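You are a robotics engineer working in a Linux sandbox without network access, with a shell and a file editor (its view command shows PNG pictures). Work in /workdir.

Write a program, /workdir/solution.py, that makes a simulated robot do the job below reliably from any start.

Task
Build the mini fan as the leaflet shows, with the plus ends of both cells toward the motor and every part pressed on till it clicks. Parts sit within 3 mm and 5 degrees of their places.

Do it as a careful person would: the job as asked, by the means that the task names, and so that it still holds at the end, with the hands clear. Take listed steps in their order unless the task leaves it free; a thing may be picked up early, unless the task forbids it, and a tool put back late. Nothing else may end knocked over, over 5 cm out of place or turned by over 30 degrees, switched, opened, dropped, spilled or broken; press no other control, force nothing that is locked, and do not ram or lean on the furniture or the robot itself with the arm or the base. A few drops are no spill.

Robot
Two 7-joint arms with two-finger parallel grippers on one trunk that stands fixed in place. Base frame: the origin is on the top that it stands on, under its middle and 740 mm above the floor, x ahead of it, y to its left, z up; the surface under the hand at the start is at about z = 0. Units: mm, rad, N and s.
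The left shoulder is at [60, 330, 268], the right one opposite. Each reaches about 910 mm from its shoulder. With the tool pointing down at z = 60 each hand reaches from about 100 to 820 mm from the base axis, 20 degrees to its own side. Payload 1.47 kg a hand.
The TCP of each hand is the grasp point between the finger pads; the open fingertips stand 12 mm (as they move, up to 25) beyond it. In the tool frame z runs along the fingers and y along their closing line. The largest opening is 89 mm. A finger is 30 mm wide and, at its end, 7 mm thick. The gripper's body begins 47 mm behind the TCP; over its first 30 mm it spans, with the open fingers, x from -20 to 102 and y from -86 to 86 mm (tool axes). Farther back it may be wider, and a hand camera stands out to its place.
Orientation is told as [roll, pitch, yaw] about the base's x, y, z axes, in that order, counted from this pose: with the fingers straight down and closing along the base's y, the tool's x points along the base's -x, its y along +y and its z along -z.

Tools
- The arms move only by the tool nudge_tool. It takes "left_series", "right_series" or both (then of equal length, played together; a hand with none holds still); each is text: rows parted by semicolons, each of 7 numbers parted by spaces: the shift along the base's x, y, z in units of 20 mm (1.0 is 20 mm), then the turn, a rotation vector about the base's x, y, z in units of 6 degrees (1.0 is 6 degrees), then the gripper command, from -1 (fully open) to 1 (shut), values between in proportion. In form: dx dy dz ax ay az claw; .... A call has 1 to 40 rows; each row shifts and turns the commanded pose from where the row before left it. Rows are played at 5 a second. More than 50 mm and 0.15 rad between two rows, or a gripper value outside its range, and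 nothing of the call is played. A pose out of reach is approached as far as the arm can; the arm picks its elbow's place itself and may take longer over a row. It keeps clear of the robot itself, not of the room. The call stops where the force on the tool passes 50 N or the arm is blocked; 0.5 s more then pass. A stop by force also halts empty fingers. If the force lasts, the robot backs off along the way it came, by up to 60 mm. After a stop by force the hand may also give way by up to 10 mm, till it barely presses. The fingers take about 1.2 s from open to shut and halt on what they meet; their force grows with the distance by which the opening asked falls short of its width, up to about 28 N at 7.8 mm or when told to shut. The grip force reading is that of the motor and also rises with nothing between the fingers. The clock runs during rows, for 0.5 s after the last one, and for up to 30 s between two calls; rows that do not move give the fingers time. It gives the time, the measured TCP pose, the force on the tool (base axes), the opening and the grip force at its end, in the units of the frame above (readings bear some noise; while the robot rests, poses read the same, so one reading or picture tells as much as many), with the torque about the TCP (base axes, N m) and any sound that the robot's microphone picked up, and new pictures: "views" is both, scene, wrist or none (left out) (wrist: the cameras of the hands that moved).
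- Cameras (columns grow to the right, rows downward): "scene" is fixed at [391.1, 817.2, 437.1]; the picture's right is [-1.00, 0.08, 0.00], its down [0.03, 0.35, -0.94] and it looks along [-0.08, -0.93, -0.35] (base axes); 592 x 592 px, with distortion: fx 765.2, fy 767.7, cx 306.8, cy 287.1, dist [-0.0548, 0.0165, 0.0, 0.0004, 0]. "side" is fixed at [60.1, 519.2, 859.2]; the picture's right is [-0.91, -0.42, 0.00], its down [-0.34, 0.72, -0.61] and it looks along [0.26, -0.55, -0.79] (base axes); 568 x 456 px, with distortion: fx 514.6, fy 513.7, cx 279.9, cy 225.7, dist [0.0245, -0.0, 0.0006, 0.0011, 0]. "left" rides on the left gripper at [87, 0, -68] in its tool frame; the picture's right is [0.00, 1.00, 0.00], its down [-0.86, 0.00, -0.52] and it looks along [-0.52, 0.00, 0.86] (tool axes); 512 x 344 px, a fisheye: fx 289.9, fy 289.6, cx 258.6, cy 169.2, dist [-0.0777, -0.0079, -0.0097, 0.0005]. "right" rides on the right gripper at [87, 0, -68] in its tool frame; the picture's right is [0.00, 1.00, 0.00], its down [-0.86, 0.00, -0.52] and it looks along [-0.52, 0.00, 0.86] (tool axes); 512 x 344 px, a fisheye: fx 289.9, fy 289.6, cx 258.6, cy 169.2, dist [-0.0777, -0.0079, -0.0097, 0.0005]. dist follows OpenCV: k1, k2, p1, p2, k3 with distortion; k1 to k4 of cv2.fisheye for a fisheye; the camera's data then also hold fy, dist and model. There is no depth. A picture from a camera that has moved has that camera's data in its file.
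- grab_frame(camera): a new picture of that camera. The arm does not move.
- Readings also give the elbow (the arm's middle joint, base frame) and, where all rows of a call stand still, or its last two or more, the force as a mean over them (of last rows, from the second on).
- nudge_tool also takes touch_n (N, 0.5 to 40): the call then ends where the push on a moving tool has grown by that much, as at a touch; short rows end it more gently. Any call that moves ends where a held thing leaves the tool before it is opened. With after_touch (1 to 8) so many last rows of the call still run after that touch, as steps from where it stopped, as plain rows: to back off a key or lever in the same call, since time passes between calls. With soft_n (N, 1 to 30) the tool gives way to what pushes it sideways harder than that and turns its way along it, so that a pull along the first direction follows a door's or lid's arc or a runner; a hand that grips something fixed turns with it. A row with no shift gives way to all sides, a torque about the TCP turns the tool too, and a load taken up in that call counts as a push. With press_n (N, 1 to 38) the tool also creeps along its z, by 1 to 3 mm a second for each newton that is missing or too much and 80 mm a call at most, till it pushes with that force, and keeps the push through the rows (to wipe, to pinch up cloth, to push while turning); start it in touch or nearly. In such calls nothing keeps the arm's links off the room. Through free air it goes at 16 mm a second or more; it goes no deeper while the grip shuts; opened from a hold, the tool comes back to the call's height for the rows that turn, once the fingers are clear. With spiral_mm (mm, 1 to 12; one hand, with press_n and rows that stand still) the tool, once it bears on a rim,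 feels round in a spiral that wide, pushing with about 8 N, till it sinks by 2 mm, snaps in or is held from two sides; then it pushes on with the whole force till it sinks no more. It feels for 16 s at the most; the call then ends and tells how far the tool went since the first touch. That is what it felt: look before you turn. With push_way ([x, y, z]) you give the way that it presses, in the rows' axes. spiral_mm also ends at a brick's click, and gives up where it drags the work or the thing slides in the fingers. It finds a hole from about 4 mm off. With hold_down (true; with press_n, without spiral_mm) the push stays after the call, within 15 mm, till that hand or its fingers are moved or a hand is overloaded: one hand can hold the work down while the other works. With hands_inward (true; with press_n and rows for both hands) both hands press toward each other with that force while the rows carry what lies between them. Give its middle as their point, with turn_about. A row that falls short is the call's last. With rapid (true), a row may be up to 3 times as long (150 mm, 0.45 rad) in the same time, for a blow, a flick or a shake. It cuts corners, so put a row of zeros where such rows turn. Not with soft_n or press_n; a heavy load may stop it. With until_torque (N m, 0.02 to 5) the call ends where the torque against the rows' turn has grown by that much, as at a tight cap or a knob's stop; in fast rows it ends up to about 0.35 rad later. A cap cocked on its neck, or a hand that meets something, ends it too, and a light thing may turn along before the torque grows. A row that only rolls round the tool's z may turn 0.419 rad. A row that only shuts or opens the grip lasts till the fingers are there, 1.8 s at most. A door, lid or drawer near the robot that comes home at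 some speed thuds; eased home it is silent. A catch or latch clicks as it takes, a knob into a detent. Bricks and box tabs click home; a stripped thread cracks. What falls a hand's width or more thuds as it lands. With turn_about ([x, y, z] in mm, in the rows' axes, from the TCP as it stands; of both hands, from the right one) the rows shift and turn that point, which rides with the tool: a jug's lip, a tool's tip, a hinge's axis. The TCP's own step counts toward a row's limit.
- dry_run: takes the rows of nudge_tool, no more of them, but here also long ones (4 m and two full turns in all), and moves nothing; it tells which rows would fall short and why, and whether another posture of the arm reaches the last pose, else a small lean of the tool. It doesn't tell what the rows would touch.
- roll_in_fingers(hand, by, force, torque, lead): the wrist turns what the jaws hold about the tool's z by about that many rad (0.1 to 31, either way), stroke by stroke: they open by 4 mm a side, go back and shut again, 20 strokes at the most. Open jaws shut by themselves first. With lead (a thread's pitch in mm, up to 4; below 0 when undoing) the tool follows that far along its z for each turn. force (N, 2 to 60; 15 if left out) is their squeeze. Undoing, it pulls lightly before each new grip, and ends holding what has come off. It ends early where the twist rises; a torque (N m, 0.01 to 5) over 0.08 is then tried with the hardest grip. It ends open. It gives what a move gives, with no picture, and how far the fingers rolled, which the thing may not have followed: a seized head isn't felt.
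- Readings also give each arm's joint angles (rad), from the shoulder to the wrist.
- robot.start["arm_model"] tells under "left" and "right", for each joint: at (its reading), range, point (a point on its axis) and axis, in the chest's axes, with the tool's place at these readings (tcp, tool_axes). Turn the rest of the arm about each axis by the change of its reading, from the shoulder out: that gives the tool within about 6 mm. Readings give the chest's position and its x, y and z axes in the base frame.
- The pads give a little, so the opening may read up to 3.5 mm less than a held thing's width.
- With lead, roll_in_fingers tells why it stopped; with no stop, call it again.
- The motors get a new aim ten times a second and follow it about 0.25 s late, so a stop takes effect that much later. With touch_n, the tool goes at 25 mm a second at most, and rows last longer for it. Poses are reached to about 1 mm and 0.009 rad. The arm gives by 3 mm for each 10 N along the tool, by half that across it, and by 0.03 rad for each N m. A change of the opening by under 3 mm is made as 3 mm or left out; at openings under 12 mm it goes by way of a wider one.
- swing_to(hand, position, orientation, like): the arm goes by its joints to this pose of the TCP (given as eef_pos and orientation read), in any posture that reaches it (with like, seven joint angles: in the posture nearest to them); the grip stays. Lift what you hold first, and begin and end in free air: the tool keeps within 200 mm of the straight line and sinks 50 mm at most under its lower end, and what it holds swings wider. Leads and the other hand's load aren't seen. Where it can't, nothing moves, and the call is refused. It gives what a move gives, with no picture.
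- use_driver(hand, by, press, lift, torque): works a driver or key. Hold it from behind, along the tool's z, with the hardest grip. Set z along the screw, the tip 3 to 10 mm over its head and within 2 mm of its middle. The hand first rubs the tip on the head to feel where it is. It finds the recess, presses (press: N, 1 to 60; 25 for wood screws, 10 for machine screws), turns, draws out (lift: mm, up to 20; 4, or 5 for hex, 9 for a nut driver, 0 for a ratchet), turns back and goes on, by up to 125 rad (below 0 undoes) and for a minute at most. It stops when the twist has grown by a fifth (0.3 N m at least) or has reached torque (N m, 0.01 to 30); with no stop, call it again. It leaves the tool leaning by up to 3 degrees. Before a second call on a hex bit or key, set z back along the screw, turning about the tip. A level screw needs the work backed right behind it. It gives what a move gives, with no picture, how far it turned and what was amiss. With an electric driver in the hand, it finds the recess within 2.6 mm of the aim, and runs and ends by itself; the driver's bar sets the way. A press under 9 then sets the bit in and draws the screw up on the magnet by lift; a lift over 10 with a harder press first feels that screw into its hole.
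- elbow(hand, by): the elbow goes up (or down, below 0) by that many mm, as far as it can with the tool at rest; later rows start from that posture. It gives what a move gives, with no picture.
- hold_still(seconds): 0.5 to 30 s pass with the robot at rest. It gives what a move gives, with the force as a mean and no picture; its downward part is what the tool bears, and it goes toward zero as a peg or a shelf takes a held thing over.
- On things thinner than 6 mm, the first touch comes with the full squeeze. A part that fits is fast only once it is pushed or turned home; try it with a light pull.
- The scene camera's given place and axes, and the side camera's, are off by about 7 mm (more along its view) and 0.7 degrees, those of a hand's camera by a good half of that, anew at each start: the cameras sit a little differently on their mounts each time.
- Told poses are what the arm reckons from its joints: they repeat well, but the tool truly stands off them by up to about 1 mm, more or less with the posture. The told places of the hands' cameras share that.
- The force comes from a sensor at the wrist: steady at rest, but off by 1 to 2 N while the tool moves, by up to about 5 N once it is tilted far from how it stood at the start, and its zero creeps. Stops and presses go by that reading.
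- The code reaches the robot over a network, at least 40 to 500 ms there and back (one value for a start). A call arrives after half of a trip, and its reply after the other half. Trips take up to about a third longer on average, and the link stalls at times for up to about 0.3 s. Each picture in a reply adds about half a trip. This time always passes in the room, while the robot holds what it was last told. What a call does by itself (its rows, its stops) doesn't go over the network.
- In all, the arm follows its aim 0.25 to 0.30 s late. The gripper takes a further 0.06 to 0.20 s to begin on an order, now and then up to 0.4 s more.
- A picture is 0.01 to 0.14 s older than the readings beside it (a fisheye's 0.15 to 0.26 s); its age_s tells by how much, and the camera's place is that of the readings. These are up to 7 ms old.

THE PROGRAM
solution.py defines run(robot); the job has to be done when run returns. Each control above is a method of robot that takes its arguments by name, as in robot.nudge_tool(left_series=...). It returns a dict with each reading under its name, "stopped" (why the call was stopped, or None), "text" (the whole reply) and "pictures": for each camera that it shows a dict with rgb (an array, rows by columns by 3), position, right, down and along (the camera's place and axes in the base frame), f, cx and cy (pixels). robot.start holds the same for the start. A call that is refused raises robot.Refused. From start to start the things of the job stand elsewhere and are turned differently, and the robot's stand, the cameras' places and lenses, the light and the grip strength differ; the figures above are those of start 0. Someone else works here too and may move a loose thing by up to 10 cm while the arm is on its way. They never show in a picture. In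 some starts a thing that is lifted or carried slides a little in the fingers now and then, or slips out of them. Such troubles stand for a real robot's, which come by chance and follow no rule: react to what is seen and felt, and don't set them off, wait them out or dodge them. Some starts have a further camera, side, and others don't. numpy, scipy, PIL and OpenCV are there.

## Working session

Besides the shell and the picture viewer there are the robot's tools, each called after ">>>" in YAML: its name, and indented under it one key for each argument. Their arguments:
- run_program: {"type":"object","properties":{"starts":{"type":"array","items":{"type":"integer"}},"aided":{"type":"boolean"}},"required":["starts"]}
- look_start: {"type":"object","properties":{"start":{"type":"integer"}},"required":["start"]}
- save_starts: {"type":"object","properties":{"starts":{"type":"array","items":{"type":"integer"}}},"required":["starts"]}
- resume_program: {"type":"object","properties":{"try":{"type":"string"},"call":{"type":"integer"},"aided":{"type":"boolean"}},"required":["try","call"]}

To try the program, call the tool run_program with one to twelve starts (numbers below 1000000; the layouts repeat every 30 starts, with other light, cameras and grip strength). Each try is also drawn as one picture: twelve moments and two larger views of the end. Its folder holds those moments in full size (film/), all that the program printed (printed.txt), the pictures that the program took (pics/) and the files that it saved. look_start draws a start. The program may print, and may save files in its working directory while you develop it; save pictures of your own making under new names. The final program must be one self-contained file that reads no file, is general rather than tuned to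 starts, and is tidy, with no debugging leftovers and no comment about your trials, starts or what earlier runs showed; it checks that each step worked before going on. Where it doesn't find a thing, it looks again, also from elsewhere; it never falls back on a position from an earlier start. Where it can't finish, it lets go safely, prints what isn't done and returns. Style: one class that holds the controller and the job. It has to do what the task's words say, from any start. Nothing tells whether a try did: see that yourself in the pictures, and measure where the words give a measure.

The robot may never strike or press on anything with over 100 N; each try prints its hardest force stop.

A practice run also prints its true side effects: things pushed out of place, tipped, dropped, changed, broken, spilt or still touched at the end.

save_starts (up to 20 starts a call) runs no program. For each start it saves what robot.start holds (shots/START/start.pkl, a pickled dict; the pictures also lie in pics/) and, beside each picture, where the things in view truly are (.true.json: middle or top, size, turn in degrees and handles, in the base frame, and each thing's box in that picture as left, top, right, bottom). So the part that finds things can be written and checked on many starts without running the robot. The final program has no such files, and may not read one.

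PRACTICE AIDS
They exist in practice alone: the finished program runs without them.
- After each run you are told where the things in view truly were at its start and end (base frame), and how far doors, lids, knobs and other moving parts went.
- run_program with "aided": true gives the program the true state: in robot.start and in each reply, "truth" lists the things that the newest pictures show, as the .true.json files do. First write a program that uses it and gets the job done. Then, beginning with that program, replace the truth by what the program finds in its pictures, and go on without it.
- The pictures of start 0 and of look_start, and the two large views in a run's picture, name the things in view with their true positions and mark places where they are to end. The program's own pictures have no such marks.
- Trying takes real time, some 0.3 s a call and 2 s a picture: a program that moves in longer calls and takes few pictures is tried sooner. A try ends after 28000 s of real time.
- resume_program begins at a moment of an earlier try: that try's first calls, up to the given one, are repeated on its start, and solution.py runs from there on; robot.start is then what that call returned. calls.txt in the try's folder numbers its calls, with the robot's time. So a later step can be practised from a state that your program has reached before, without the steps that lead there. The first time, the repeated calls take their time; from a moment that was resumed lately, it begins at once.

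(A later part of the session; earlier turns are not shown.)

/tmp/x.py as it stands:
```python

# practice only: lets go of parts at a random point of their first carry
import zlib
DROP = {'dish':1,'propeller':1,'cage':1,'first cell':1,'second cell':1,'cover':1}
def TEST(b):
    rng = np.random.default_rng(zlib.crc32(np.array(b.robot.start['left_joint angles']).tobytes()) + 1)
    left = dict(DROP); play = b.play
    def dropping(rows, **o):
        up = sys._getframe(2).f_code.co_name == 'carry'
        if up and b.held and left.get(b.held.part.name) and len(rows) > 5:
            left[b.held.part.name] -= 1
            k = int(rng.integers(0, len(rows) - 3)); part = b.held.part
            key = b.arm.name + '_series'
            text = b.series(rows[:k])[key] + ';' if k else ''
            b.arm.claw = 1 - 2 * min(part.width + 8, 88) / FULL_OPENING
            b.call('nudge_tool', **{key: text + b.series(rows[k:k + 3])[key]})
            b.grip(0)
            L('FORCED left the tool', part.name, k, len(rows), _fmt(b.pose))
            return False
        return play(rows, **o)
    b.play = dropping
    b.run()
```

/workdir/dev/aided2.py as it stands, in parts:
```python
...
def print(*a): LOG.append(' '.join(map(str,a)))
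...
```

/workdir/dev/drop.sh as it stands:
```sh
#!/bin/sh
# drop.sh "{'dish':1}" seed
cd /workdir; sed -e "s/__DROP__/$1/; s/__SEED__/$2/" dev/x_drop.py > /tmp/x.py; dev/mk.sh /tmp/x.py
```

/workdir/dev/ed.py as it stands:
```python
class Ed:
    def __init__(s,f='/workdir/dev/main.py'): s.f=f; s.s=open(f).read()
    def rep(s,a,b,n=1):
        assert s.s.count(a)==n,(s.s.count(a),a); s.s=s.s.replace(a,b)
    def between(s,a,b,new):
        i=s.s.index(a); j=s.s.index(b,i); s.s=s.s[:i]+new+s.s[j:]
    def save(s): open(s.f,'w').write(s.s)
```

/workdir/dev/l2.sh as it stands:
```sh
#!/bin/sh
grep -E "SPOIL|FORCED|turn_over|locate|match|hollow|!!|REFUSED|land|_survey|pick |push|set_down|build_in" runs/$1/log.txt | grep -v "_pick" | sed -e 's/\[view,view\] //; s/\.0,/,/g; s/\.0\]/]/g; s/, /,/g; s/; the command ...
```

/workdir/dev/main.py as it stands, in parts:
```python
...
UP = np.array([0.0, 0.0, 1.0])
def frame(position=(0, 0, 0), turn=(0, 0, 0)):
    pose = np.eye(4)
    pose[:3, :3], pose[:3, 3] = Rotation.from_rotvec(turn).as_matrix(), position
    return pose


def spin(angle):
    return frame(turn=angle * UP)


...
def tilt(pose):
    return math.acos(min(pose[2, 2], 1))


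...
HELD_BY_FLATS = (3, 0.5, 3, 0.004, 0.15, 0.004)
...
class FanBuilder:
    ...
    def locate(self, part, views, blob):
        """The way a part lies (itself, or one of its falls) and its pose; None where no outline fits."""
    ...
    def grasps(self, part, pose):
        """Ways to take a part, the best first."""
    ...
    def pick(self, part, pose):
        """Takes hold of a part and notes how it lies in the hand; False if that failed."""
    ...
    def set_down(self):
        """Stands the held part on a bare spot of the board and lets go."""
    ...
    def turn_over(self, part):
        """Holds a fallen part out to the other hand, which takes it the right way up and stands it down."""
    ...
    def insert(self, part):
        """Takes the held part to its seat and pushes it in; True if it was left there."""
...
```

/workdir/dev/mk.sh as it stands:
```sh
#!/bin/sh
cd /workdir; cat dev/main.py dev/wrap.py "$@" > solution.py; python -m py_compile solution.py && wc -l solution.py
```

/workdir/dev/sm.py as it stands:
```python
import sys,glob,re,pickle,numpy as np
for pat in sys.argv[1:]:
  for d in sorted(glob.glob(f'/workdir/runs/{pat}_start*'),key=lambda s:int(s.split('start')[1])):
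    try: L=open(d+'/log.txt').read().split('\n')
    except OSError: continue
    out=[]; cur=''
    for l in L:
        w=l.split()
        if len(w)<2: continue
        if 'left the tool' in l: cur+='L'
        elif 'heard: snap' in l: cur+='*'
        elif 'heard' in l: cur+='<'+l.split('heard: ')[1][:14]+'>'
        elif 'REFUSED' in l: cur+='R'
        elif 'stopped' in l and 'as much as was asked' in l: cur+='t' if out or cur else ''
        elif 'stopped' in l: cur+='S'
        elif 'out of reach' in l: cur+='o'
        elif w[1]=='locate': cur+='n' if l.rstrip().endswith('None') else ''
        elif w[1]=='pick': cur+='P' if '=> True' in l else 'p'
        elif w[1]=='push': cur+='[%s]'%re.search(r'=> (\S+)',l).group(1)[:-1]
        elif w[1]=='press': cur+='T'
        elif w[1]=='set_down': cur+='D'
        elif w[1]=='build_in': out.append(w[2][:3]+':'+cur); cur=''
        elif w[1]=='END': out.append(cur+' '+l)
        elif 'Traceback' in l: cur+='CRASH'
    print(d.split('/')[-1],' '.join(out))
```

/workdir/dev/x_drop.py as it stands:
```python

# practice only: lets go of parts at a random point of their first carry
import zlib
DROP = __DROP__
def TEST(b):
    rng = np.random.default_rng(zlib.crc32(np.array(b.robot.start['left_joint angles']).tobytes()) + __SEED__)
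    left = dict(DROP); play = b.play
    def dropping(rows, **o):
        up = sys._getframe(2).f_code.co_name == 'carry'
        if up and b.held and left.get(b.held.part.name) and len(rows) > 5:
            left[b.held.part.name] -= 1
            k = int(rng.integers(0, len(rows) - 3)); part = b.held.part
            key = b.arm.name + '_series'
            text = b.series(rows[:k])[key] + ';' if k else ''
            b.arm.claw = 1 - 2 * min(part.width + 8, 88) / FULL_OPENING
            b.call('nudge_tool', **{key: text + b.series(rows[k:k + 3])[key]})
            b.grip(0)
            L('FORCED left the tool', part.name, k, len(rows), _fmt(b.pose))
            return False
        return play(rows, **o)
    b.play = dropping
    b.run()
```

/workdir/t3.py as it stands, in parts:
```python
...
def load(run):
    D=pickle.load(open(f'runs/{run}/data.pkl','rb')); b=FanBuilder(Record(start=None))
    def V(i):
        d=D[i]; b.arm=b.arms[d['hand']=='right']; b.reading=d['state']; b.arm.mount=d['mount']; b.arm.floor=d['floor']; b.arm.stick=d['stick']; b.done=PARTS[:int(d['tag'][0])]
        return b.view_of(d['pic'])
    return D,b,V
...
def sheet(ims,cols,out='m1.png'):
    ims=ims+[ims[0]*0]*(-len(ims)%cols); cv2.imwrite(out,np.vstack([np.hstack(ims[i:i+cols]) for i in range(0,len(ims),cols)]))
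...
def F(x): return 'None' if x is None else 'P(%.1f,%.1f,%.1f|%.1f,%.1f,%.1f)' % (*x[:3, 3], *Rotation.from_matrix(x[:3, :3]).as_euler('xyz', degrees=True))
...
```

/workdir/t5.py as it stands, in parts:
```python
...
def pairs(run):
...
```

```bash
cd /workdir; python dev/sm.py 026; for s in 24 8; do echo == $s; dev/l2.sh 026_start$s | grep -v " match " | tail -22; done; echo == 6; dev/l2.sh 026_start6 | grep -v " match " | head -30
```

```text
026_start0 mot:PPtDPLP*[-0.2] fir:P*[-0.1] sec:PPtDP*[-0.4]  481.8 END done 6
026_start1 mot:PP*[-0.0] fir:P[3.6]*[-0.6]T sec:PP*[-0.1]  401.8 END done 6
026_start2 mot:PPtDP*[-0.7] fir:P*[-1.2] sec:PP*[-0.1]  418.7 END done 6
026_start3 mot:PPtDP*[-0.2] fir:P*[0.7] sec:PnP[4.0]*[-0.0]T  510.4 END done 6
026_start5 mot:PPtDP*[-0.4] fir:P[4.9]*[0.0]T sec:PP*[0.4]  433.8 END done 6
026_start6 Pntptptptptptptptptptptptptptptptp 704.9 END done 0
026_start7 mot:PPtDP*[-0.6] fir:P[4.4]*[-0.0]T sec:PtpPtDP[3.8]*[-1.1]T  623.9 END done 6
026_start8 mot:PP<thud>LDPLP*[0.1] fir:P[5.1]*[-0.6]T sec:PSP[5.5]*[0.2]T  500.4 END done 6
026_start9 mot:PPtDP*[-0.4] fir:P[5.6]*[0.3]T sec:PP*[1.1]  507.0 END done 6
026_start21 mot:PPtDPLP*[-0.2] fir:P*[1.1] sec:PPtDP[5.1]*[0.1]T  634.1 END done 6
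026_start24 mot:PPtDP*[0.7] fir:P*[-1.3] sec:PSP*[-0.0]  425.9 END done 6
026_start25 mot:PnnPtDP[10.3]*[-0.7] fir:P*[-0.1] sec:PP*[-0.3]  611.1 END done 6
== 24
244.3 pick motor P(398.1,3.7,25.2|0,-0,-175.6) => True P(-0.7,-0.8,-41.7|0,-0.3,-180.0) P(398.5,3.8,66.9|-0.1,-0.3,4.5) w15.2 True
267.0    !! heard: snap
268.7 push motor P(352.5,64.6,69.1|0,-2.3,90.1) 22 => 0.71 13.4:0 12.2:1(-0.2,-0.6|-0,-1|0.06,0.05) 11.9:3(-0.4,-0.2|0,-2|0.06,0.06) 9.8:1(-0.9,-0.2|-0,-3|0.01,0.08) 8.7:
278.6 build_in motor => None 
283.0    pic 30 4_survey [([265,330,32],-90,2,25.0),([315,330,32],-90,2,25.0)]
286.0 locate first cell blob[266,337]41x15 => [first cell,P(265.4,329.3,32.2|-0,-0,-89.8)] 
296.2 pick first cell P(265.4,329.3,32.2|-0,-0,-89.8) => True P(0.3,-0.9,-21.8|-0,-0.2,-180.0) P(265.7,329,54.0|0.3,-0.2,90.1) w14.1 True
317.1    !! heard: snap
318.9 push first cell P(359.8,150.7,66.3|0,-0.2,90.3) 22 => -1.31 14.6:0 12.5:-0 10.8:-0 8.6:0 6.1:-0 5.2:0 4.5:3(0.5,-0.3|-0,-1|0.04,0.15) 4.4:7(0.5,-0.2|-2,0|-0.04,0.18
328.4 build_in first cell => None 
333.5    pic 36 5_survey [([359,152,44],-90,2,37.0),([315,330,32],-90,2,25.0)]
345.4 locate second cell blob[316,337]41x15 => [second cell,P(315.2,329.3,32.2|0,-0,-89.8)] 
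355.1 pick second cell P(315.2,329.3,32.2|0,-0,-89.8) => True P(-0.1,-0.9,-21.5|0,-0,180.0) P(315.3,329.4,53.7|0.1,0,90.4) w14.1 True
355.1 SPOIL cell far
360.8    !! stopped in row 2 (left hand): the force on the tool passed its limit at 50 N (the readings are from after the stop)
363.4 SPOILED
373.5    pic 43 5_survey [([359,152,44],-90,2,37.0),([417,255,42],-114,61,22.0)]
376.7 locate second cell blob[419,261]42x17 => [second cell,P(417.3,254.4,41.5|0,26.2,-112.8)] 
388.8 pick second cell P(417.3,254.4,41.5|0,26.2,-112.8) => True P(0.8,-1,-22.0|0,1.6,-180.0) P(414,246.5,60.7|-0.1,-26.3,67.2) w14.1 True
408.8    !! heard: snap
410.5 push second cell P(359.7,209.2,65.0|-0,0.5,90.3) 22 => -0.02 14.4:0 12.1:0 10.2:1(0.3,-0.2|0,-2|-0.03,0.13) 10.2:1(0.2,-0.1|0,-2|0.00,0.12) 8.4:0 7.1:0 6.3:1 5.3:2(
420.4 build_in second cell => None 
== 8
291.0 push motor P(302,12,70.3|0,-0,89.8) 22 => 0.10 14.2:0 11.8:0 11.2:3(0.7,-0.6|0,0|-0.01,-0.06) 11.2:4(0.7,-0.6|0,-1|-0.04,-0.04) 7.7:0(-0.1,0.2|0,-2|-0.06,-0.09) 6.5
301.0 build_in motor => None 
305.9    pic 35 4_survey [([215,280,32],-90,2,25.0),([265,280,32],-90,2,25.0)]
309.2 locate first cell blob[216,287]41x16 => [first cell,P(214.9,279.3,32.3|-0,-0,-90.1)] 
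320.5 pick first cell P(214.9,279.3,32.3|-0,-0,-90.1) => True P(0.4,0.8,-21.9|0,-0.1,180.0) P(217.4,279,54.1|5.5,-0.1,90.0) w13.9 True
343.8 push first cell P(311.6,100.8,65.1|0,1.3,89.4) 22 => 5.19 13.5:0 12.1:0 9.5:0 7.6:0 6.5:3(-0.5,-0.5|0,-0|-0.01,-0.02) 6.1:4(-0.6,-0.4|0,-2|-0.03,0.00) 5.9:5(-0.4,-0
368.7    !! heard: snap
370.6 push first cell P(311.1,99.6,75.9|0,0,90.0) 28 => -0.61 9.3:0 7.6:0 5.3:0 4.6:3(0.5,-0.5|-0,1|-0.05,0.00) 4.1:4(0.5,-0.5|0,-0|-0.13,0.00) 3.5:5(0.1,-0.4|1,-0|-0.05,
378.4 build_in first cell => None 
383.6    pic 42 5_survey [([310,101,44],-91,10,36.0),([265,280,32],-90,3,25.0)]
397.7 locate second cell blob[266,287]41x15 => [second cell,P(265.1,279.2,32.3|0,-0,-90.2)] 
407.2 pick second cell P(265.1,279.2,32.3|0,-0,-90.2) => True P(0.2,0.5,-21.8|0,-0.1,180.0) P(265.1,279.2,54.1|-0.1,0,89.9) w13.9 True
407.2 SPOIL cell far
413.2    !! stopped in row 3 (left hand): the force on the tool passed its limit at 50 N (the readings are from after the stop)
416.1 SPOILED
426.2    pic 49 5_survey [([310,101,44],-91,11,36.0),([382,204,43],-87,32,23.0)]
429.5 locate second cell blob[383,211]46x17 => [second cell,P(382.6,203.3,41.8|-0,26.3,-86.3)] 
441.1 pick second cell P(382.6,203.3,41.8|-0,26.3,-86.3) => True P(-0.2,0.5,-20.0|-0,1.1,180.0) P(382.6,193.6,60.4|0,-26.2,93.5) w13.9 True
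461.1 push second cell P(312.4,156.3,64.6|0,1.1,89.4) 22 => 5.50 14.0:-0 12.0:0 9.6:-0 8.4:-0 6.5:1 6.3:5(0.3,-0.0|-2,1|-0.04,0.00) 6.1:7(0.2,-0.0|-1,2|-0.06,-0.01) 6.0:1
484.2    !! heard: snap
486.0 push second cell P(311.9,155.8,75.9|0,0,90.0) 28 => 0.29 9.1:-0 6.6:0 5.0:1 4.3:3(-0,-0.3|0,0|0.00,-0.04) 4.2:4(0.1,-0.1|-0,-2|-0.03,-0.02) 3.4:5(-0,-0.2|-0,1|0.01,
494.2 build_in second cell => None 
== 6
136.5    pic 14 0_survey [([280,-145,42],-90,0,25.0)]
140.3 locate motor blob[281,-142]20x15 => [motor,P(280.4,-143.7,25.6|0,0,-89.9)] 
140.3 SPOIL motor flat True
155.7 pick motor P(280.4,-143.7,25.6|0,0,-89.9) => True P(-0.3,1,-41.5|-0.2,0.2,-90.2) P(280,-144.2,67.1|-0.2,-0.2,0.2) w20.0 True
172.7 SPOILED
184.9    pic 19 0_survey [([258,-4,33],-147,90,25.0)]
188.7 locate motor blob[259,-1]22x15 => None 
195.2    pic 21 0_survey [([312,-19,33],-143,90,25.0)]
215.7 locate motor blob[313,-16]22x15 => [motor~18,P(324.7,-34.4,33.3|-0,0,128.1)] 
222.6    !! stopped in row 5 (right hand): touch
225.2 land P(324.7,-34.4,53.3|-0,0,128.1) => False 
225.2 pick motor~18 P(324.7,-34.4,33.3|-0,0,128.1) => False EMPTY
242.9    pic 27 0_survey [([312,-19,33],-143,90,25.0)]
246.8 locate motor blob[312,-14]26x15 => [motor~18,P(324.7,-34.4,33.3|-0,0,127.9)] 
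253.8    !! stopped in row 5 (right hand): touch
256.5 land P(324.7,-34.4,53.3|-0,0,127.9) => False 
256.5 pick motor~18 P(324.7,-34.4,33.3|-0,0,127.9) => False EMPTY
274.0    pic 30 0_survey [([312,-19,33],-143,90,25.0)]
277.9 locate motor blob[313,-16]22x15 => [motor~18,P(324.6,-34.3,33.3|-0,0,128.1)] 
284.8    !! stopped in row 5 (right hand): touch
287.5 land P(324.6,-34.3,53.3|-0,0,128.1) => False 
287.5 pick motor~18 P(324.6,-34.3,33.3|-0,0,128.1) => False EMPTY
305.1    pic 33 0_survey [([312,-19,33],-143,90,25.0)]
309.0 locate motor blob[313,-15]25x15 => [motor~18,P(324.7,-34.4,33.3|-0,0,128.1)] 
315.9    !! stopped in row 5 (right hand): touch
318.5 land P(324.7,-34.4,53.3|-0,0,128.1) => False 
318.5 pick motor~18 P(324.7,-34.4,33.3|-0,0,128.1) => False EMPTY
336.3    pic 36 0_survey [([312,-19,33],-143,90,25.0)]
340.2 locate motor blob[313,-15]23x15 => [motor~18,P(324.7,-34.3,33.3|-0,0,127.9)] 
347.1    !! stopped in row 5 (right hand): touch
```

```bash
cd /workdir; cat > /tmp/m.py <<'E'
import sys; sys.path.insert(0,'.')
from t5 import *
ims=[]
D,b,V=load('026_start6')
for i in (21,22,23,24):
    v=V(i); print(i,D[i]['tag'],F(v.hand)); ims.append(np.ascontiguousarray(v.rgb[::-1,::-1,::-1]).astype(np.uint8))
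sheet(ims,2)
E
python /tmp/m.py; for s in 0 21 7 3; do echo == $s; dev/l2.sh 026_start$s | grep -v " match " | sed -n '/SPOIL cell/,$p' | cut -c1-150; done
```

```text
21 0_survey P(356.1,-50.2,145.7|0.1,0.1,-90.2)
22 0_survey P(349.5,-66.9,145.7|0.1,0.1,-90.2)
23 0_overview P(270.1,-59.9,300.5|0.0,0.1,0.1)
24 0_survey P(307.4,-73.3,145.7|-0.2,0.0,-90.1)
== 0
373.2 SPOIL cell far
383.3 SPOILED
393.7    pic 48 5_survey [([473,2,7],-90,30,-3.0),([310,51,45],-91,6,37.0)]
396.9 locate second cell blob[472,10]40x14 => [second cell,P(471.2,3,7.1|-0,-0,-89.4)] 
409.9 pick second cell P(471.2,3,7.1|-0,-0,-89.4) => True P(8.4,0.9,-18.8|-0.2,-0.1,-91.3) P(461.9,2.9,25.9|0.1,-0.2,0.9) w50.3 False
417.2    !! stopped in row 8 (left hand): touch
422.2 set_down  => None 
432.8    pic 53 5_survey [([396,2,32],-90,34,22.0),([310,51,45],-91,6,37.0)]
435.7 locate second cell blob[395,10]41x15 => [second cell,P(394.4,2.3,32.1|-0,-0,-89.5)] 
445.7 pick second cell P(394.4,2.3,32.1|-0,-0,-89.5) => True P(-0.2,1.2,-20.7|-0,0.1,-180.0) P(394.3,2.3,52.8|-0.1,0.1,90.6) w13.9 True
464.8    !! heard: snap
466.5 push second cell P(310.3,107.4,65.1|-0,0.1,89.5) 22 => -0.41 13.9:0 12.1:0 9.8:0 7.8:0 5.9:1 5.1:2(-0,-0.5|-2,1|0.05,-0.02) 5.1:2(-0,-0.3|-1,-2|
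476.1 build_in second cell => None 
== 21
482.7 SPOIL cell cradle
493.2 SPOILED
504.8    pic 52 5_survey [([326,152,32],-83,104,24.0),([360,152,45],-90,3,37.0)]
508.6 locate second cell blob[326,159]41x15 => [second cell,P(326.2,152,31.3|-0,-0,-83.3)] 
521.7 pick second cell P(326.2,152,31.3|-0,-0,-83.3) => True P(7.2,0.7,-19.5|0.3,-0,-90.1) P(318.1,151.1,50.9|-0,0.3,6.9) w50.4 False
529.5    !! stopped in row 9 (left hand): touch
535.4 set_down  => None 
547.6    pic 57 5_survey [([272,140,32],-90,101,24.0),([360,152,45],-90,3,37.0)]
551.4 locate second cell blob[273,148]41x15 => [second cell,P(272,140.5,31.3|0,-0,-90.3)] 
563.9 pick second cell P(272,140.5,31.3|0,-0,-90.3) => True P(-1,-1.5,-21.0|0,0.1,179.9) P(271.9,141.1,52.3|-0,0.1,89.6) w14.1 True
590.2 push second cell P(359.4,209.3,64.6|0,0.1,89.8) 22 => 5.19 14.0:-0 13.3:-0 11.8:2(0.3,-0.3|-0,-1|0.13,0.03) 9.6:0 8.6:-0 7.2:-0 6.3:-0 6.3:-0 5.
616.1    !! heard: snap
618.3 push second cell P(360.9,208.2,74.9|0,0,90.0) 28 => 0.19 9.6:-0 7.3:0 5.9:1 4.9:3(0.3,-0.2|-1,0|0.07,0.03) 4.5:3(-0.1,-0.1|0,-1|0.05,0.04) 3.5:5
627.2 build_in second cell => None 
== 7
449.5 SPOIL cell cradle
459.7 SPOILED
471.6    pic 44 5_survey [([361,52,45],-90,13,36.0),([321,101,32],-95,10,24.0)]
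475.5 locate second cell blob[325,108]41x16 => [second cell,P(323.3,100.6,33.9|0,-0,-95.4)] 
478.2    !! stopped in row 5 (left hand): touch
480.9 land P(323.3,100.6,55.4|-0,0,84.6) => False 
480.9 pick second cell P(323.3,100.6,33.9|0,-0,-95.4) => False EMPTY
494.9    pic 47 5_survey [([361,52,45],-90,13,36.0),([321,101,32],-95,10,24.0)]
498.6 locate second cell blob[325,108]41x15 => [second cell,P(323.3,100.8,33.9|-0,-0,-95.5)] 
510.2 pick second cell P(323.3,100.8,33.9|-0,-0,-95.5) => True P(3.3,-0.7,-21.5|0,0.2,-179.9) P(323.2,97,55.4|0,0.3,84.5) w14.0 False
517.0    !! stopped in row 10 (left hand): touch
523.4 set_down  => None 
536.8    pic 52 5_survey [([361,52,45],-90,13,36.0),([265,99,32],-90,11,24.0)]
540.7 locate second cell blob[268,106]41x15 => [second cell,P(266.9,98.3,33.9|0,-0,-90.0)] 
551.3 pick second cell P(266.9,98.3,33.9|0,-0,-90.0) => True P(-0.7,-0.9,-21.5|-0,-0.1,-179.9) P(266.7,98.5,55.4|0.1,-0.1,90.0) w14.0 True
578.6 push second cell P(361.9,107.2,67.7|0,-0.1,89.9) 22 => 3.89 15.3:0 13.0:0 11.9:0 9.1:0 7.3:0 6.1:2(0,0.0|-0,-1|0.02,0.03) 5.2:3(-0.2,0.3|-0,0|0.
606.4    !! heard: snap
608.5 push second cell P(362.8,106.5,77.5|0,0,90.0) 28 => -1.11 9.2:0 7.1:0 5.0:0 3.6:1 3.5:3(0.4,-0.2|-0,-1|-0.02,-0.01) 3.3:4(0.3,-0.2|0,0|0.05,0.00
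617.1 build_in second cell => None 
== 3
389.9 SPOIL cell near
398.9 SPOILED
409.2    pic 47 5_survey [([361,151,45],-90,3,38.0),([265,172,32],-84,28,23.0)]
412.3 locate second cell blob[265,179]41x15 => None 
417.5    pic 49 5_survey [([360,151,45],-90,3,38.0),([313,211,32],37,113,23.0)]
429.8 locate second cell blob[309,209]41x15 => [second cell,P(311.7,210.6,32.0|-0,-0,36.6)] 
440.7 pick second cell P(311.7,210.6,32.0|-0,-0,36.6) => True P(-0.2,0.2,-21.5|-0,0.1,-0.0) P(312.1,210.2,53.5|-0.1,-0.1,36.5) w14.0 True
467.7 push second cell P(360,208.6,66.4|0,0.4,-90.2) 22 => 4.03 14.8:-0 13.0:-0 10.3:-1 8.7:-0 6.5:-1 5.1:1 4.9:3(0.5,0.1|-1,0|-0.01,-0.14) 4.6:3(0.4,
494.9    !! heard: snap
496.6 push second cell P(359.4,207.7,75.6|0,0,90.0) 28 => -0.01 9.3:-0 7.0:-0 5.0:0 4.3:1 3.9:4(0.2,-0.4|0,2|0.03,-0.11) 3.8:4(-0,-0.2|0,0|-0.03,-0.11
504.4 build_in second cell => None 
```

View /workdir/m1.png

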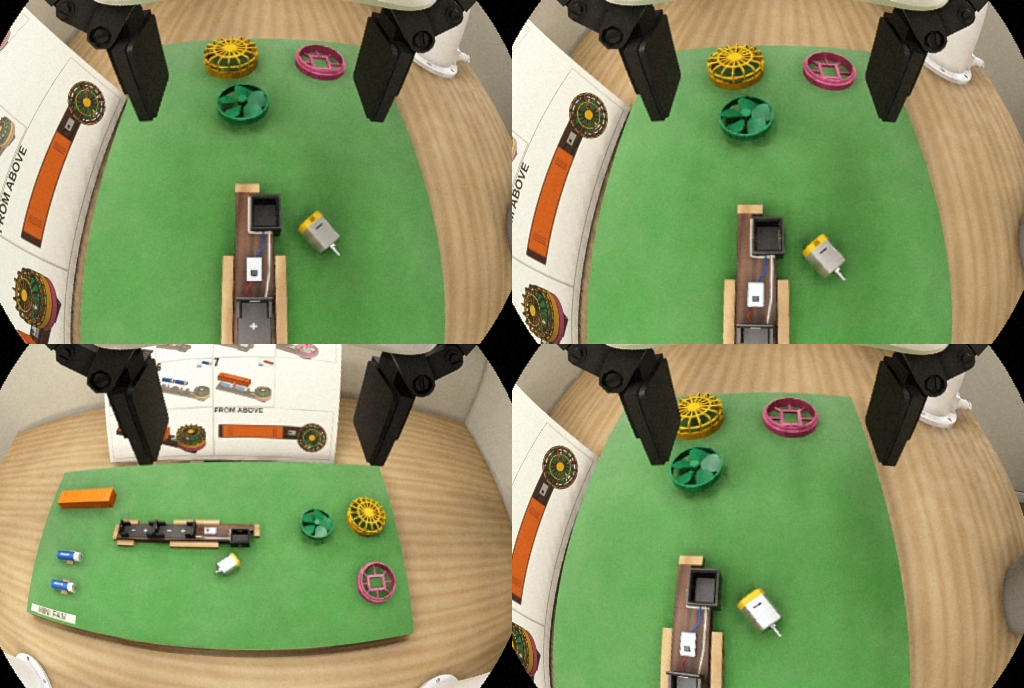

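```bash
cd /workdir; cat > /tmp/e.py <<'E'
import sys; sys.path.insert(0,'dev')
from ed import Ed
e=Ed()
e.rep("usual = dict(vars(part), shapes=shapes, asides=[0], rests=[0], lid=None, falls=[])","usual = dict(vars(part), shapes=shapes, rests=[0], lid=None, falls=[])")
e.rep("rests=[rest], free=0, width=18, grips=[(0, 18)], tips=-5)","rests=[rest], free=0, width=18, grips=[(0, 18), (180, 17)], asides=range(0, 31, 6), tips=-5)")
e.rep("""blob=(24, 20, 15), width=15, tips=17, slack=HELD_BY_FLATS,
""","""blob=(24, 20, 15), width=15, tips=17, slack=HELD_BY_FLATS,
                 grips=[(0, 15), (180, 15), (90, 20), (270, 20)], asides=range(-10, 11, 5),
""")
e.rep("pinch = pose @ spin(math.radians(turn)) @ frame([aside, 0, part.tips + 3])","pinch = pose @ frame([aside * (turn % 180 == 0), aside * (turn % 180 != 0), part.tips + 3], math.radians(turn) * UP)")
e.rep("""            if self.pick(lie, pose):
                at_seat = self.insert(part) if lie is part else self.turn_over(part)
""","""            if self.pick(lie, pose):
                if not self.held.grasp.plain:
                    self.set_down()
                elif lie is part:
                    at_seat = self.insert(part)
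                else:
                    self.turn_over(part)
""")
e.rep("return not self.held.grasp.plain or tilt(hand) > 0.2 or abs(","return tilt(hand) > 0.2 or abs(")
e.save()
E
python /tmp/e.py; cat > /tmp/m5.py <<'E'
import sys; sys.path.insert(0,'.')
from t5 import *
n=0
for i,b,p,vs,bl,t in pairs('026_start6'):
    b.attempt=1; b.near_views=vs; r=b.locate(p,vs,bl); n+=1
    if r:
        t0=time.time(); G=b.grasps(*r); print(i,time.time()-t0)
        for g in G[:4]: print('  %.1f'%g.cost,F(g.hand),g.opening,g.width,g.plain)
    if n>2: break
E
python /tmp/m5.py
```

```text
15 0.07782912254333496
  0.2 P(280.4,-143.7,67.6|0.0,0.0,-89.9) 35 15 True
  0.4 P(280.4,-143.7,67.6|0.0,0.0,-89.9) 24 15 True
  0.8 P(280.4,-143.7,67.6|0.0,0.0,-89.9) 20 15 True
  0.9 P(280.3,-138.7,67.6|0.0,0.0,-89.9) 35 15 False
25 0.07598161697387695
  2.0 P(317.3,-24.9,53.3|0.0,-0.0,-51.9) 37 17 False
  2.1 P(313.6,-20.2,53.3|0.0,-0.0,-51.9) 37 17 False
  2.2 P(309.9,-15.5,53.3|0.0,-0.0,-51.9) 37 17 False
  2.2 P(317.3,-24.9,53.3|0.0,-0.0,-51.9) 26 17 False
```

```bash
cd /workdir; cat > /tmp/e.py <<'E'
import sys; sys.path.insert(0,'dev')
from ed import Ed
e=Ed()
e.rep("pinch = pose @ frame([aside * (turn % 180 == 0), aside * (turn % 180 != 0), part.tips + 3], math.radians(turn) * UP)","pinch = pose @ spin(math.radians(turn)) @ frame([aside, 0, part.tips + 3])")
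e.save()
E
python /tmp/e.py; dev/drop.sh "{'motor':1,'dish':1,'propeller':1,'cage':1,'first cell':1,'second cell':1,'cover':1}" 11
```

```text
1085 solution.py
```

>>> run_program:
  starts: [30,31,33,34,36,38,40,45,51,55,56,59]
  aided: true

```text
start 30: the program ran to its end; ended at 799 s after 535 calls; force stops 0; side effects: fan cell on the floor; picture: runs/027_start30/film.png
truly, at the start (base frame, mm): fan motor middle [230.0, -145.0, 42.0], turned -90.0 degrees; guard dish middle [235.0, -220.0, 31.0], turned -90.0 degrees; fan propeller middle [320.0, -140.0, 41.0], turned -90.0 degrees; guard cage middle [335.0, -220.0, 36.0], turned -90.0 degrees; blue cell middle [215.0, 230.0, 32.0], turned -90.0 degrees; blue cell middle [265.0, 230.0, 32.0], turned -90.0 degrees; battery cover middle [370.0, 230.0, 35.0], turned -90.0 degrees; fan stick middle [307.0, 45.0, 38.0], turned -90.0 degrees; mini fan leaflet middle [580.0, -24.0, 133.0], turned -90.0 degrees; mini fan board middle [300.0, 25.0, 21.0], turned -90.0 degrees
truly, at the end (base frame, mm): fan motor middle [302.0, -36.0, 45.0], turned -90.0 degrees; guard dish middle [302.0, -36.0, 47.0], turned -90.0 degrees; fan propeller middle [302.0, -36.0, 61.0], turned -113.0 degrees; guard cage middle [302.0, -36.0, 60.0], turned -93.0 degrees; blue cell middle [310.0, 52.0, 44.0], turned -91.0 degrees; blue cell middle [-227.0, 237.0, -733.0], turned -166.0 degrees; battery cover middle [370.0, 230.0, 35.0], turned -90.0 degrees
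Stopped: the second cell was not found. Not fitted: second cell, cover

start 31: the program ran to its end; ended at 565 s after 478 calls; force stops 0; side effects: fan cell on the floor; picture: runs/027_start31/film.png
truly, at the start (base frame, mm): fan motor middle [280.0, -145.0, 42.0], turned -90.0 degrees; guard dish middle [285.0, -220.0, 31.0], turned -90.0 degrees; fan propeller middle [370.0, -140.0, 41.0], turned -90.0 degrees; guard cage middle [385.0, -220.0, 36.0], turned -90.0 degrees; blue cell middle [265.0, 230.0, 32.0], turned -90.0 degrees; blue cell middle [315.0, 230.0, 32.0], turned -90.0 degrees; battery cover middle [420.0, 230.0, 35.0], turned -90.0 degrees; fan stick middle [357.0, 45.0, 38.0], turned -90.0 degrees; mini fan board middle [350.0, 25.0, 21.0], turned -90.0 degrees; mini fan leaflet middle [629.0, -9.0, 133.0], turned -90.0 degrees
truly, at the end (base frame, mm): fan motor middle [353.0, -36.0, 45.0], turned -90.0 degrees; guard dish middle [353.0, -36.0, 47.0], turned -90.0 degrees; fan propeller middle [353.0, -36.0, 61.0], turned -14.0 degrees; guard cage middle [353.0, -36.0, 60.0], turned -73.0 degrees; blue cell middle [360.0, 52.0, 44.0], turned -90.0 degrees; blue cell middle [-446.0, 502.0, -733.0], turned -87.0 degrees; battery cover middle [420.0, 230.0, 35.0], turned -90.0 degrees
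Stopped: the second cell was not found. Not fitted: second cell, cover

start 33: the program ran to its end; ended at 1029 s after 686 calls; force stops 0; side effects: none; picture: runs/027_start33/film.png
truly, at the start (base frame, mm): fan motor middle [280.0, -45.0, 42.0], turned -90.0 degrees; guard dish middle [285.0, -120.0, 31.0], turned -90.0 degrees; fan propeller middle [370.0, -40.0, 41.0], turned -90.0 degrees; guard cage middle [385.0, -120.0, 36.0], turned -90.0 degrees; blue cell middle [265.0, 330.0, 32.0], turned -90.0 degrees; blue cell middle [315.0, 330.0, 32.0], turned -90.0 degrees; battery cover middle [420.0, 330.0, 35.0], turned -90.0 degrees; mini fan leaflet middle [626.0, 144.0, 133.0], turned -86.0 degrees; fan stick middle [357.0, 145.0, 38.0], turned -90.0 degrees; mini fan board middle [350.0, 125.0, 21.0], turned -90.0 degrees
truly, at the end (base frame, mm): fan motor middle [352.0, 63.0, 45.0], turned -90.0 degrees; guard dish middle [352.0, 63.0, 47.0], turned -91.0 degrees; fan propeller middle [352.0, 63.0, 61.0], turned -118.0 degrees; guard cage middle [352.0, 63.0, 60.0], turned -107.0 degrees; blue cell middle [359.0, 151.0, 45.0], turned -90.0 degrees; blue cell middle [360.0, 207.0, 44.0], turned -90.0 degrees; battery cover middle [360.0, 179.0, 45.0], turned 90.0 degrees
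The fan is built: all seven parts clicked home.

start 34: the program ran to its end; ended at 1089 s after 769 calls; force stops 0; side effects: none; picture: runs/027_start34/film.png
truly, at the start (base frame, mm): fan motor middle [230.0, -195.0, 42.0], turned -90.0 degrees; guard dish middle [235.0, -270.0, 31.0], turned -90.0 degrees; fan propeller middle [320.0, -190.0, 41.0], turned -90.0 degrees; guard cage middle [335.0, -270.0, 36.0], turned -90.0 degrees; blue cell middle [215.0, 180.0, 32.0], turned -90.0 degrees; blue cell middle [265.0, 180.0, 32.0], turned -90.0 degrees; battery cover middle [370.0, 180.0, 35.0], turned -90.0 degrees; mini fan leaflet middle [568.0, -94.0, 133.0], turned -87.0 degrees; fan stick middle [307.0, -5.0, 38.0], turned -90.0 degrees; mini fan board middle [300.0, -25.0, 21.0], turned -90.0 degrees
truly, at the end (base frame, mm): fan motor middle [302.0, -86.0, 45.0], turned -89.0 degrees; guard dish middle [302.0, -86.0, 47.0], turned -90.0 degrees; fan propeller middle [302.0, -86.0, 61.0], turned -75.0 degrees; guard cage middle [302.0, -86.0, 60.0], turned -89.0 degrees; blue cell middle [310.0, 2.0, 44.0], turned -90.0 degrees; blue cell middle [310.0, 58.0, 44.0], turned -90.0 degrees; battery cover middle [310.0, 30.0, 45.0], turned 90.0 degrees
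The fan is built: all seven parts clicked home.

start 36: the program ran to its end; ended at 1006 s after 711 calls; force stops 0; side effects: none; picture: runs/027_start36/film.png
truly, at the start (base frame, mm): fan motor middle [280.0, -145.0, 42.0], turned -90.0 degrees; guard dish middle [285.0, -220.0, 31.0], turned -90.0 degrees; fan propeller middle [370.0, -140.0, 41.0], turned -90.0 degrees; guard cage middle [385.0, -220.0, 36.0], turned -90.0 degrees; blue cell middle [265.0, 230.0, 32.0], turned -90.0 degrees; blue cell middle [315.0, 230.0, 32.0], turned -90.0 degrees; battery cover middle [420.0, 230.0, 35.0], turned -90.0 degrees; fan stick middle [357.0, 45.0, 38.0], turned -90.0 degrees; mini fan board middle [350.0, 25.0, 21.0], turned -90.0 degrees; mini fan leaflet middle [615.0, 11.0, 133.0], turned -92.0 degrees
truly, at the end (base frame, mm): fan motor middle [353.0, -36.0, 45.0], turned -90.0 degrees; guard dish middle [353.0, -36.0, 47.0], turned -90.0 degrees; fan propeller middle [353.0, -36.0, 61.0], turned -90.0 degrees; guard cage middle [353.0, -36.0, 60.0], turned -89.0 degrees; blue cell middle [361.0, 52.0, 45.0], turned -90.0 degrees; blue cell middle [361.0, 108.0, 45.0], turned -90.0 degrees; battery cover middle [361.0, 80.0, 45.0], turned 90.0 degrees
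The fan is built: all seven parts clicked home.

start 38: the program ran to its end; ended at 1033 s after 673 calls; force stops 0; side effects: none; picture: runs/027_start38/film.png
truly, at the start (base frame, mm): fan motor middle [230.0, -95.0, 42.0], turned -90.0 degrees; guard dish middle [235.0, -170.0, 31.0], turned -90.0 degrees; fan propeller middle [320.0, -90.0, 41.0], turned -90.0 degrees; guard cage middle [335.0, -170.0, 36.0], turned -90.0 degrees; blue cell middle [215.0, 280.0, 32.0], turned -90.0 degrees; blue cell middle [265.0, 280.0, 32.0], turned -90.0 degrees; battery cover middle [370.0, 280.0, 35.0], turned -90.0 degrees; mini fan leaflet middle [581.0, 119.0, 133.0], turned -90.0 degrees; fan stick middle [307.0, 95.0, 38.0], turned -90.0 degrees; mini fan board middle [300.0, 75.0, 21.0], turned -90.0 degrees
truly, at the end (base frame, mm): fan motor middle [302.0, 14.0, 45.0], turned -90.0 degrees; guard dish middle [302.0, 14.0, 47.0], turned -90.0 degrees; fan propeller middle [302.0, 14.0, 61.0], turned -90.0 degrees; guard cage middle [302.0, 14.0, 60.0], turned -87.0 degrees; blue cell middle [310.0, 102.0, 45.0], turned -90.0 degrees; blue cell middle [310.0, 158.0, 45.0], turned -90.0 degrees; battery cover middle [310.0, 130.0, 45.0], turned 90.0 degrees
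The fan is built: all seven parts clicked home.

start 40: the program ran to its end; ended at 1043 s after 747 calls; force stops 0; side effects: none; picture: runs/027_start40/film.png
truly, at the start (base frame, mm): fan motor middle [280.0, -195.0, 42.0], turned -90.0 degrees; guard dish middle [285.0, -270.0, 31.0], turned -90.0 degrees; fan propeller middle [370.0, -190.0, 41.0], turned -90.0 degrees; guard cage middle [385.0, -270.0, 36.0], turned -90.0 degrees; blue cell middle [265.0, 180.0, 32.0], turned -90.0 degrees; blue cell middle [315.0, 180.0, 32.0], turned -90.0 degrees; battery cover middle [420.0, 180.0, 35.0], turned -90.0 degrees; fan stick middle [357.0, -5.0, 38.0], turned -90.0 degrees; mini fan board middle [350.0, -25.0, 21.0], turned -90.0 degrees; mini fan leaflet middle [618.0, -61.0, 133.0], turned -88.0 degrees
truly, at the end (base frame, mm): fan motor middle [351.0, -87.0, 45.0], turned -91.0 degrees; guard dish middle [351.0, -87.0, 47.0], turned -90.0 degrees; fan propeller middle [351.0, -87.0, 61.0], turned 155.0 degrees; guard cage middle [351.0, -87.0, 60.0], turned -90.0 degrees; blue cell middle [360.0, 57.0, 44.0], turned -91.0 degrees; blue cell middle [360.0, 1.0, 44.0], turned -91.0 degrees; battery cover middle [360.0, 29.0, 45.0], turned 89.0 degrees
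The fan is built: all seven parts clicked home.

start 45: the program ran to its end; ended at 1342 s after 1164 calls; force stops 0; side effects: none; picture: runs/027_start45/film.png
truly, at the start (base frame, mm): fan motor middle [230.0, -95.0, 42.0], turned -90.0 degrees; guard dish middle [235.0, -170.0, 31.0], turned -90.0 degrees; fan propeller middle [320.0, -90.0, 41.0], turned -90.0 degrees; guard cage middle [335.0, -170.0, 36.0], turned -90.0 degrees; blue cell middle [215.0, 280.0, 32.0], turned -90.0 degrees; blue cell middle [265.0, 280.0, 32.0], turned -90.0 degrees; battery cover middle [370.0, 280.0, 35.0], turned -90.0 degrees; mini fan leaflet middle [566.0, 86.0, 133.0], turned -89.0 degrees; fan stick middle [307.0, 95.0, 38.0], turned -90.0 degrees; mini fan board middle [300.0, 75.0, 21.0], turned -90.0 degrees
truly, at the end (base frame, mm): fan motor middle [335.0, -200.0, 53.0], turned -118.0 degrees; guard dish middle [336.0, -200.0, 54.0], turned -118.0 degrees; fan propeller middle [341.0, -203.0, 66.0], turned -145.0 degrees; guard cage middle [341.0, -203.0, 66.0], turned -116.0 degrees; blue cell middle [409.0, -76.0, 48.0], turned -118.0 degrees; blue cell middle [382.0, -125.0, 48.0], turned -118.0 degrees; battery cover middle [356.0, -130.0, 56.0], turned 113.0 degrees
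Stopped: practice limit. Not fitted: cover

start 51: the program ran to its end; ended at 958 s after 763 calls; force stops 0; side effects: none; picture: runs/027_start51/film.png
truly, at the start (base frame, mm): fan motor middle [280.0, -45.0, 42.0], turned -90.0 degrees; guard dish middle [285.0, -120.0, 31.0], turned -90.0 degrees; fan propeller middle [370.0, -40.0, 41.0], turned -90.0 degrees; guard cage middle [385.0, -120.0, 36.0], turned -90.0 degrees; blue cell middle [265.0, 330.0, 32.0], turned -90.0 degrees; blue cell middle [315.0, 330.0, 32.0], turned -90.0 degrees; battery cover middle [420.0, 330.0, 35.0], turned -90.0 degrees; mini fan leaflet middle [620.0, 167.0, 133.0], turned -93.0 degrees; fan stick middle [357.0, 145.0, 38.0], turned -90.0 degrees; mini fan board middle [350.0, 125.0, 21.0], turned -90.0 degrees
truly, at the end (base frame, mm): fan motor middle [353.0, 64.0, 45.0], turned -90.0 degrees; guard dish middle [353.0, 64.0, 47.0], turned -89.0 degrees; fan propeller middle [353.0, 64.0, 61.0], turned -99.0 degrees; guard cage middle [353.0, 64.0, 60.0], turned -90.0 degrees; blue cell middle [360.0, 152.0, 45.0], turned -89.0 degrees; blue cell middle [360.0, 208.0, 44.0], turned -89.0 degrees; battery cover middle [360.0, 180.0, 45.0], turned -90.0 degrees
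The fan is built: all seven parts clicked home.

start 55: the program ran to its end; ended at 848 s after 725 calls; force stops 0; side effects: none; picture: runs/027_start55/film.png
truly, at the start (base frame, mm): fan motor middle [280.0, -245.0, 42.0], turned -90.0 degrees; guard dish middle [285.0, -320.0, 31.0], turned -90.0 degrees; fan propeller middle [370.0, -240.0, 41.0], turned -90.0 degrees; guard cage middle [385.0, -320.0, 36.0], turned -90.0 degrees; blue cell middle [265.0, 130.0, 32.0], turned -90.0 degrees; blue cell middle [315.0, 130.0, 32.0], turned -90.0 degrees; battery cover middle [420.0, 130.0, 35.0], turned -90.0 degrees; fan stick middle [358.0, -55.0, 38.0], turned -90.0 degrees; mini fan board middle [350.0, -75.0, 21.0], turned -90.0 degrees; mini fan leaflet middle [617.0, -112.0, 133.0], turned -88.0 degrees
truly, at the end (base frame, mm): fan motor middle [352.0, -136.0, 45.0], turned -91.0 degrees; guard dish middle [352.0, -136.0, 47.0], turned -90.0 degrees; fan propeller middle [352.0, -136.0, 61.0], turned 149.0 degrees; guard cage middle [352.0, -136.0, 60.0], turned -129.0 degrees; blue cell middle [360.0, -48.0, 45.0], turned -91.0 degrees; blue cell middle [361.0, 8.0, 45.0], turned -90.0 degrees; battery cover middle [360.0, -20.0, 45.0], turned -90.0 degrees
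The fan is built: all seven parts clicked home.

start 56: the program ran to its end; ended at 656 s after 539 calls; force stops 0; side effects: none; picture: runs/027_start56/film.png
truly, at the start (base frame, mm): fan motor middle [230.0, -145.0, 42.0], turned -90.0 degrees; guard dish middle [235.0, -220.0, 31.0], turned -90.0 degrees; fan propeller middle [320.0, -140.0, 41.0], turned -90.0 degrees; guard cage middle [335.0, -220.0, 36.0], turned -90.0 degrees; blue cell middle [215.0, 230.0, 32.0], turned -90.0 degrees; blue cell middle [265.0, 230.0, 32.0], turned -90.0 degrees; battery cover middle [370.0, 230.0, 35.0], turned -90.0 degrees; fan stick middle [307.0, 45.0, 38.0], turned -90.0 degrees; mini fan leaflet middle [581.0, 40.0, 133.0], turned -91.0 degrees; mini fan board middle [300.0, 25.0, 21.0], turned -90.0 degrees
truly, at the end (base frame, mm): fan motor middle [302.0, -36.0, 45.0], turned -90.0 degrees; guard dish middle [302.0, -36.0, 47.0], turned -90.0 degrees; fan propeller middle [302.0, -36.0, 61.0], turned -91.0 degrees; guard cage middle [302.0, -36.0, 60.0], turned -139.0 degrees; blue cell middle [250.0, 195.0, 32.0], turned -89.0 degrees; blue cell middle [265.0, 230.0, 32.0], turned -90.0 degrees; battery cover middle [370.0, 230.0, 35.0], turned -90.0 degrees
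Stopped: the first cell was not found. Not fitted: first cell, second cell, cover

start 59: the program ran to its end; ended at 822 s after 658 calls; force stops 0; side effects: none; picture: runs/027_start59/film.png
truly, at the start (base frame, mm): fan motor middle [280.0, -145.0, 42.0], turned -90.0 degrees; guard dish middle [285.0, -220.0, 31.0], turned -90.0 degrees; fan propeller middle [370.0, -140.0, 41.0], turned -90.0 degrees; guard cage middle [385.0, -220.0, 36.0], turned -90.0 degrees; blue cell middle [265.0, 230.0, 32.0], turned -90.0 degrees; blue cell middle [315.0, 230.0, 32.0], turned -90.0 degrees; battery cover middle [420.0, 230.0, 35.0], turned -90.0 degrees; fan stick middle [357.0, 45.0, 38.0], turned -90.0 degrees; mini fan leaflet middle [626.0, 49.0, 133.0], turned -88.0 degrees; mini fan board middle [350.0, 25.0, 21.0], turned -90.0 degrees
truly, at the end (base frame, mm): fan motor middle [352.0, -37.0, 45.0], turned -91.0 degrees; guard dish middle [352.0, -37.0, 47.0], turned -90.0 degrees; fan propeller middle [352.0, -37.0, 61.0], turned -143.0 degrees; guard cage middle [352.0, -37.0, 60.0], turned -90.0 degrees; blue cell middle [360.0, 51.0, 45.0], turned -90.0 degrees; blue cell middle [360.0, 107.0, 45.0], turned -90.0 degrees; battery cover middle [360.0, 79.0, 45.0], turned 90.0 degrees
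The fan is built: all seven parts clicked home.
```

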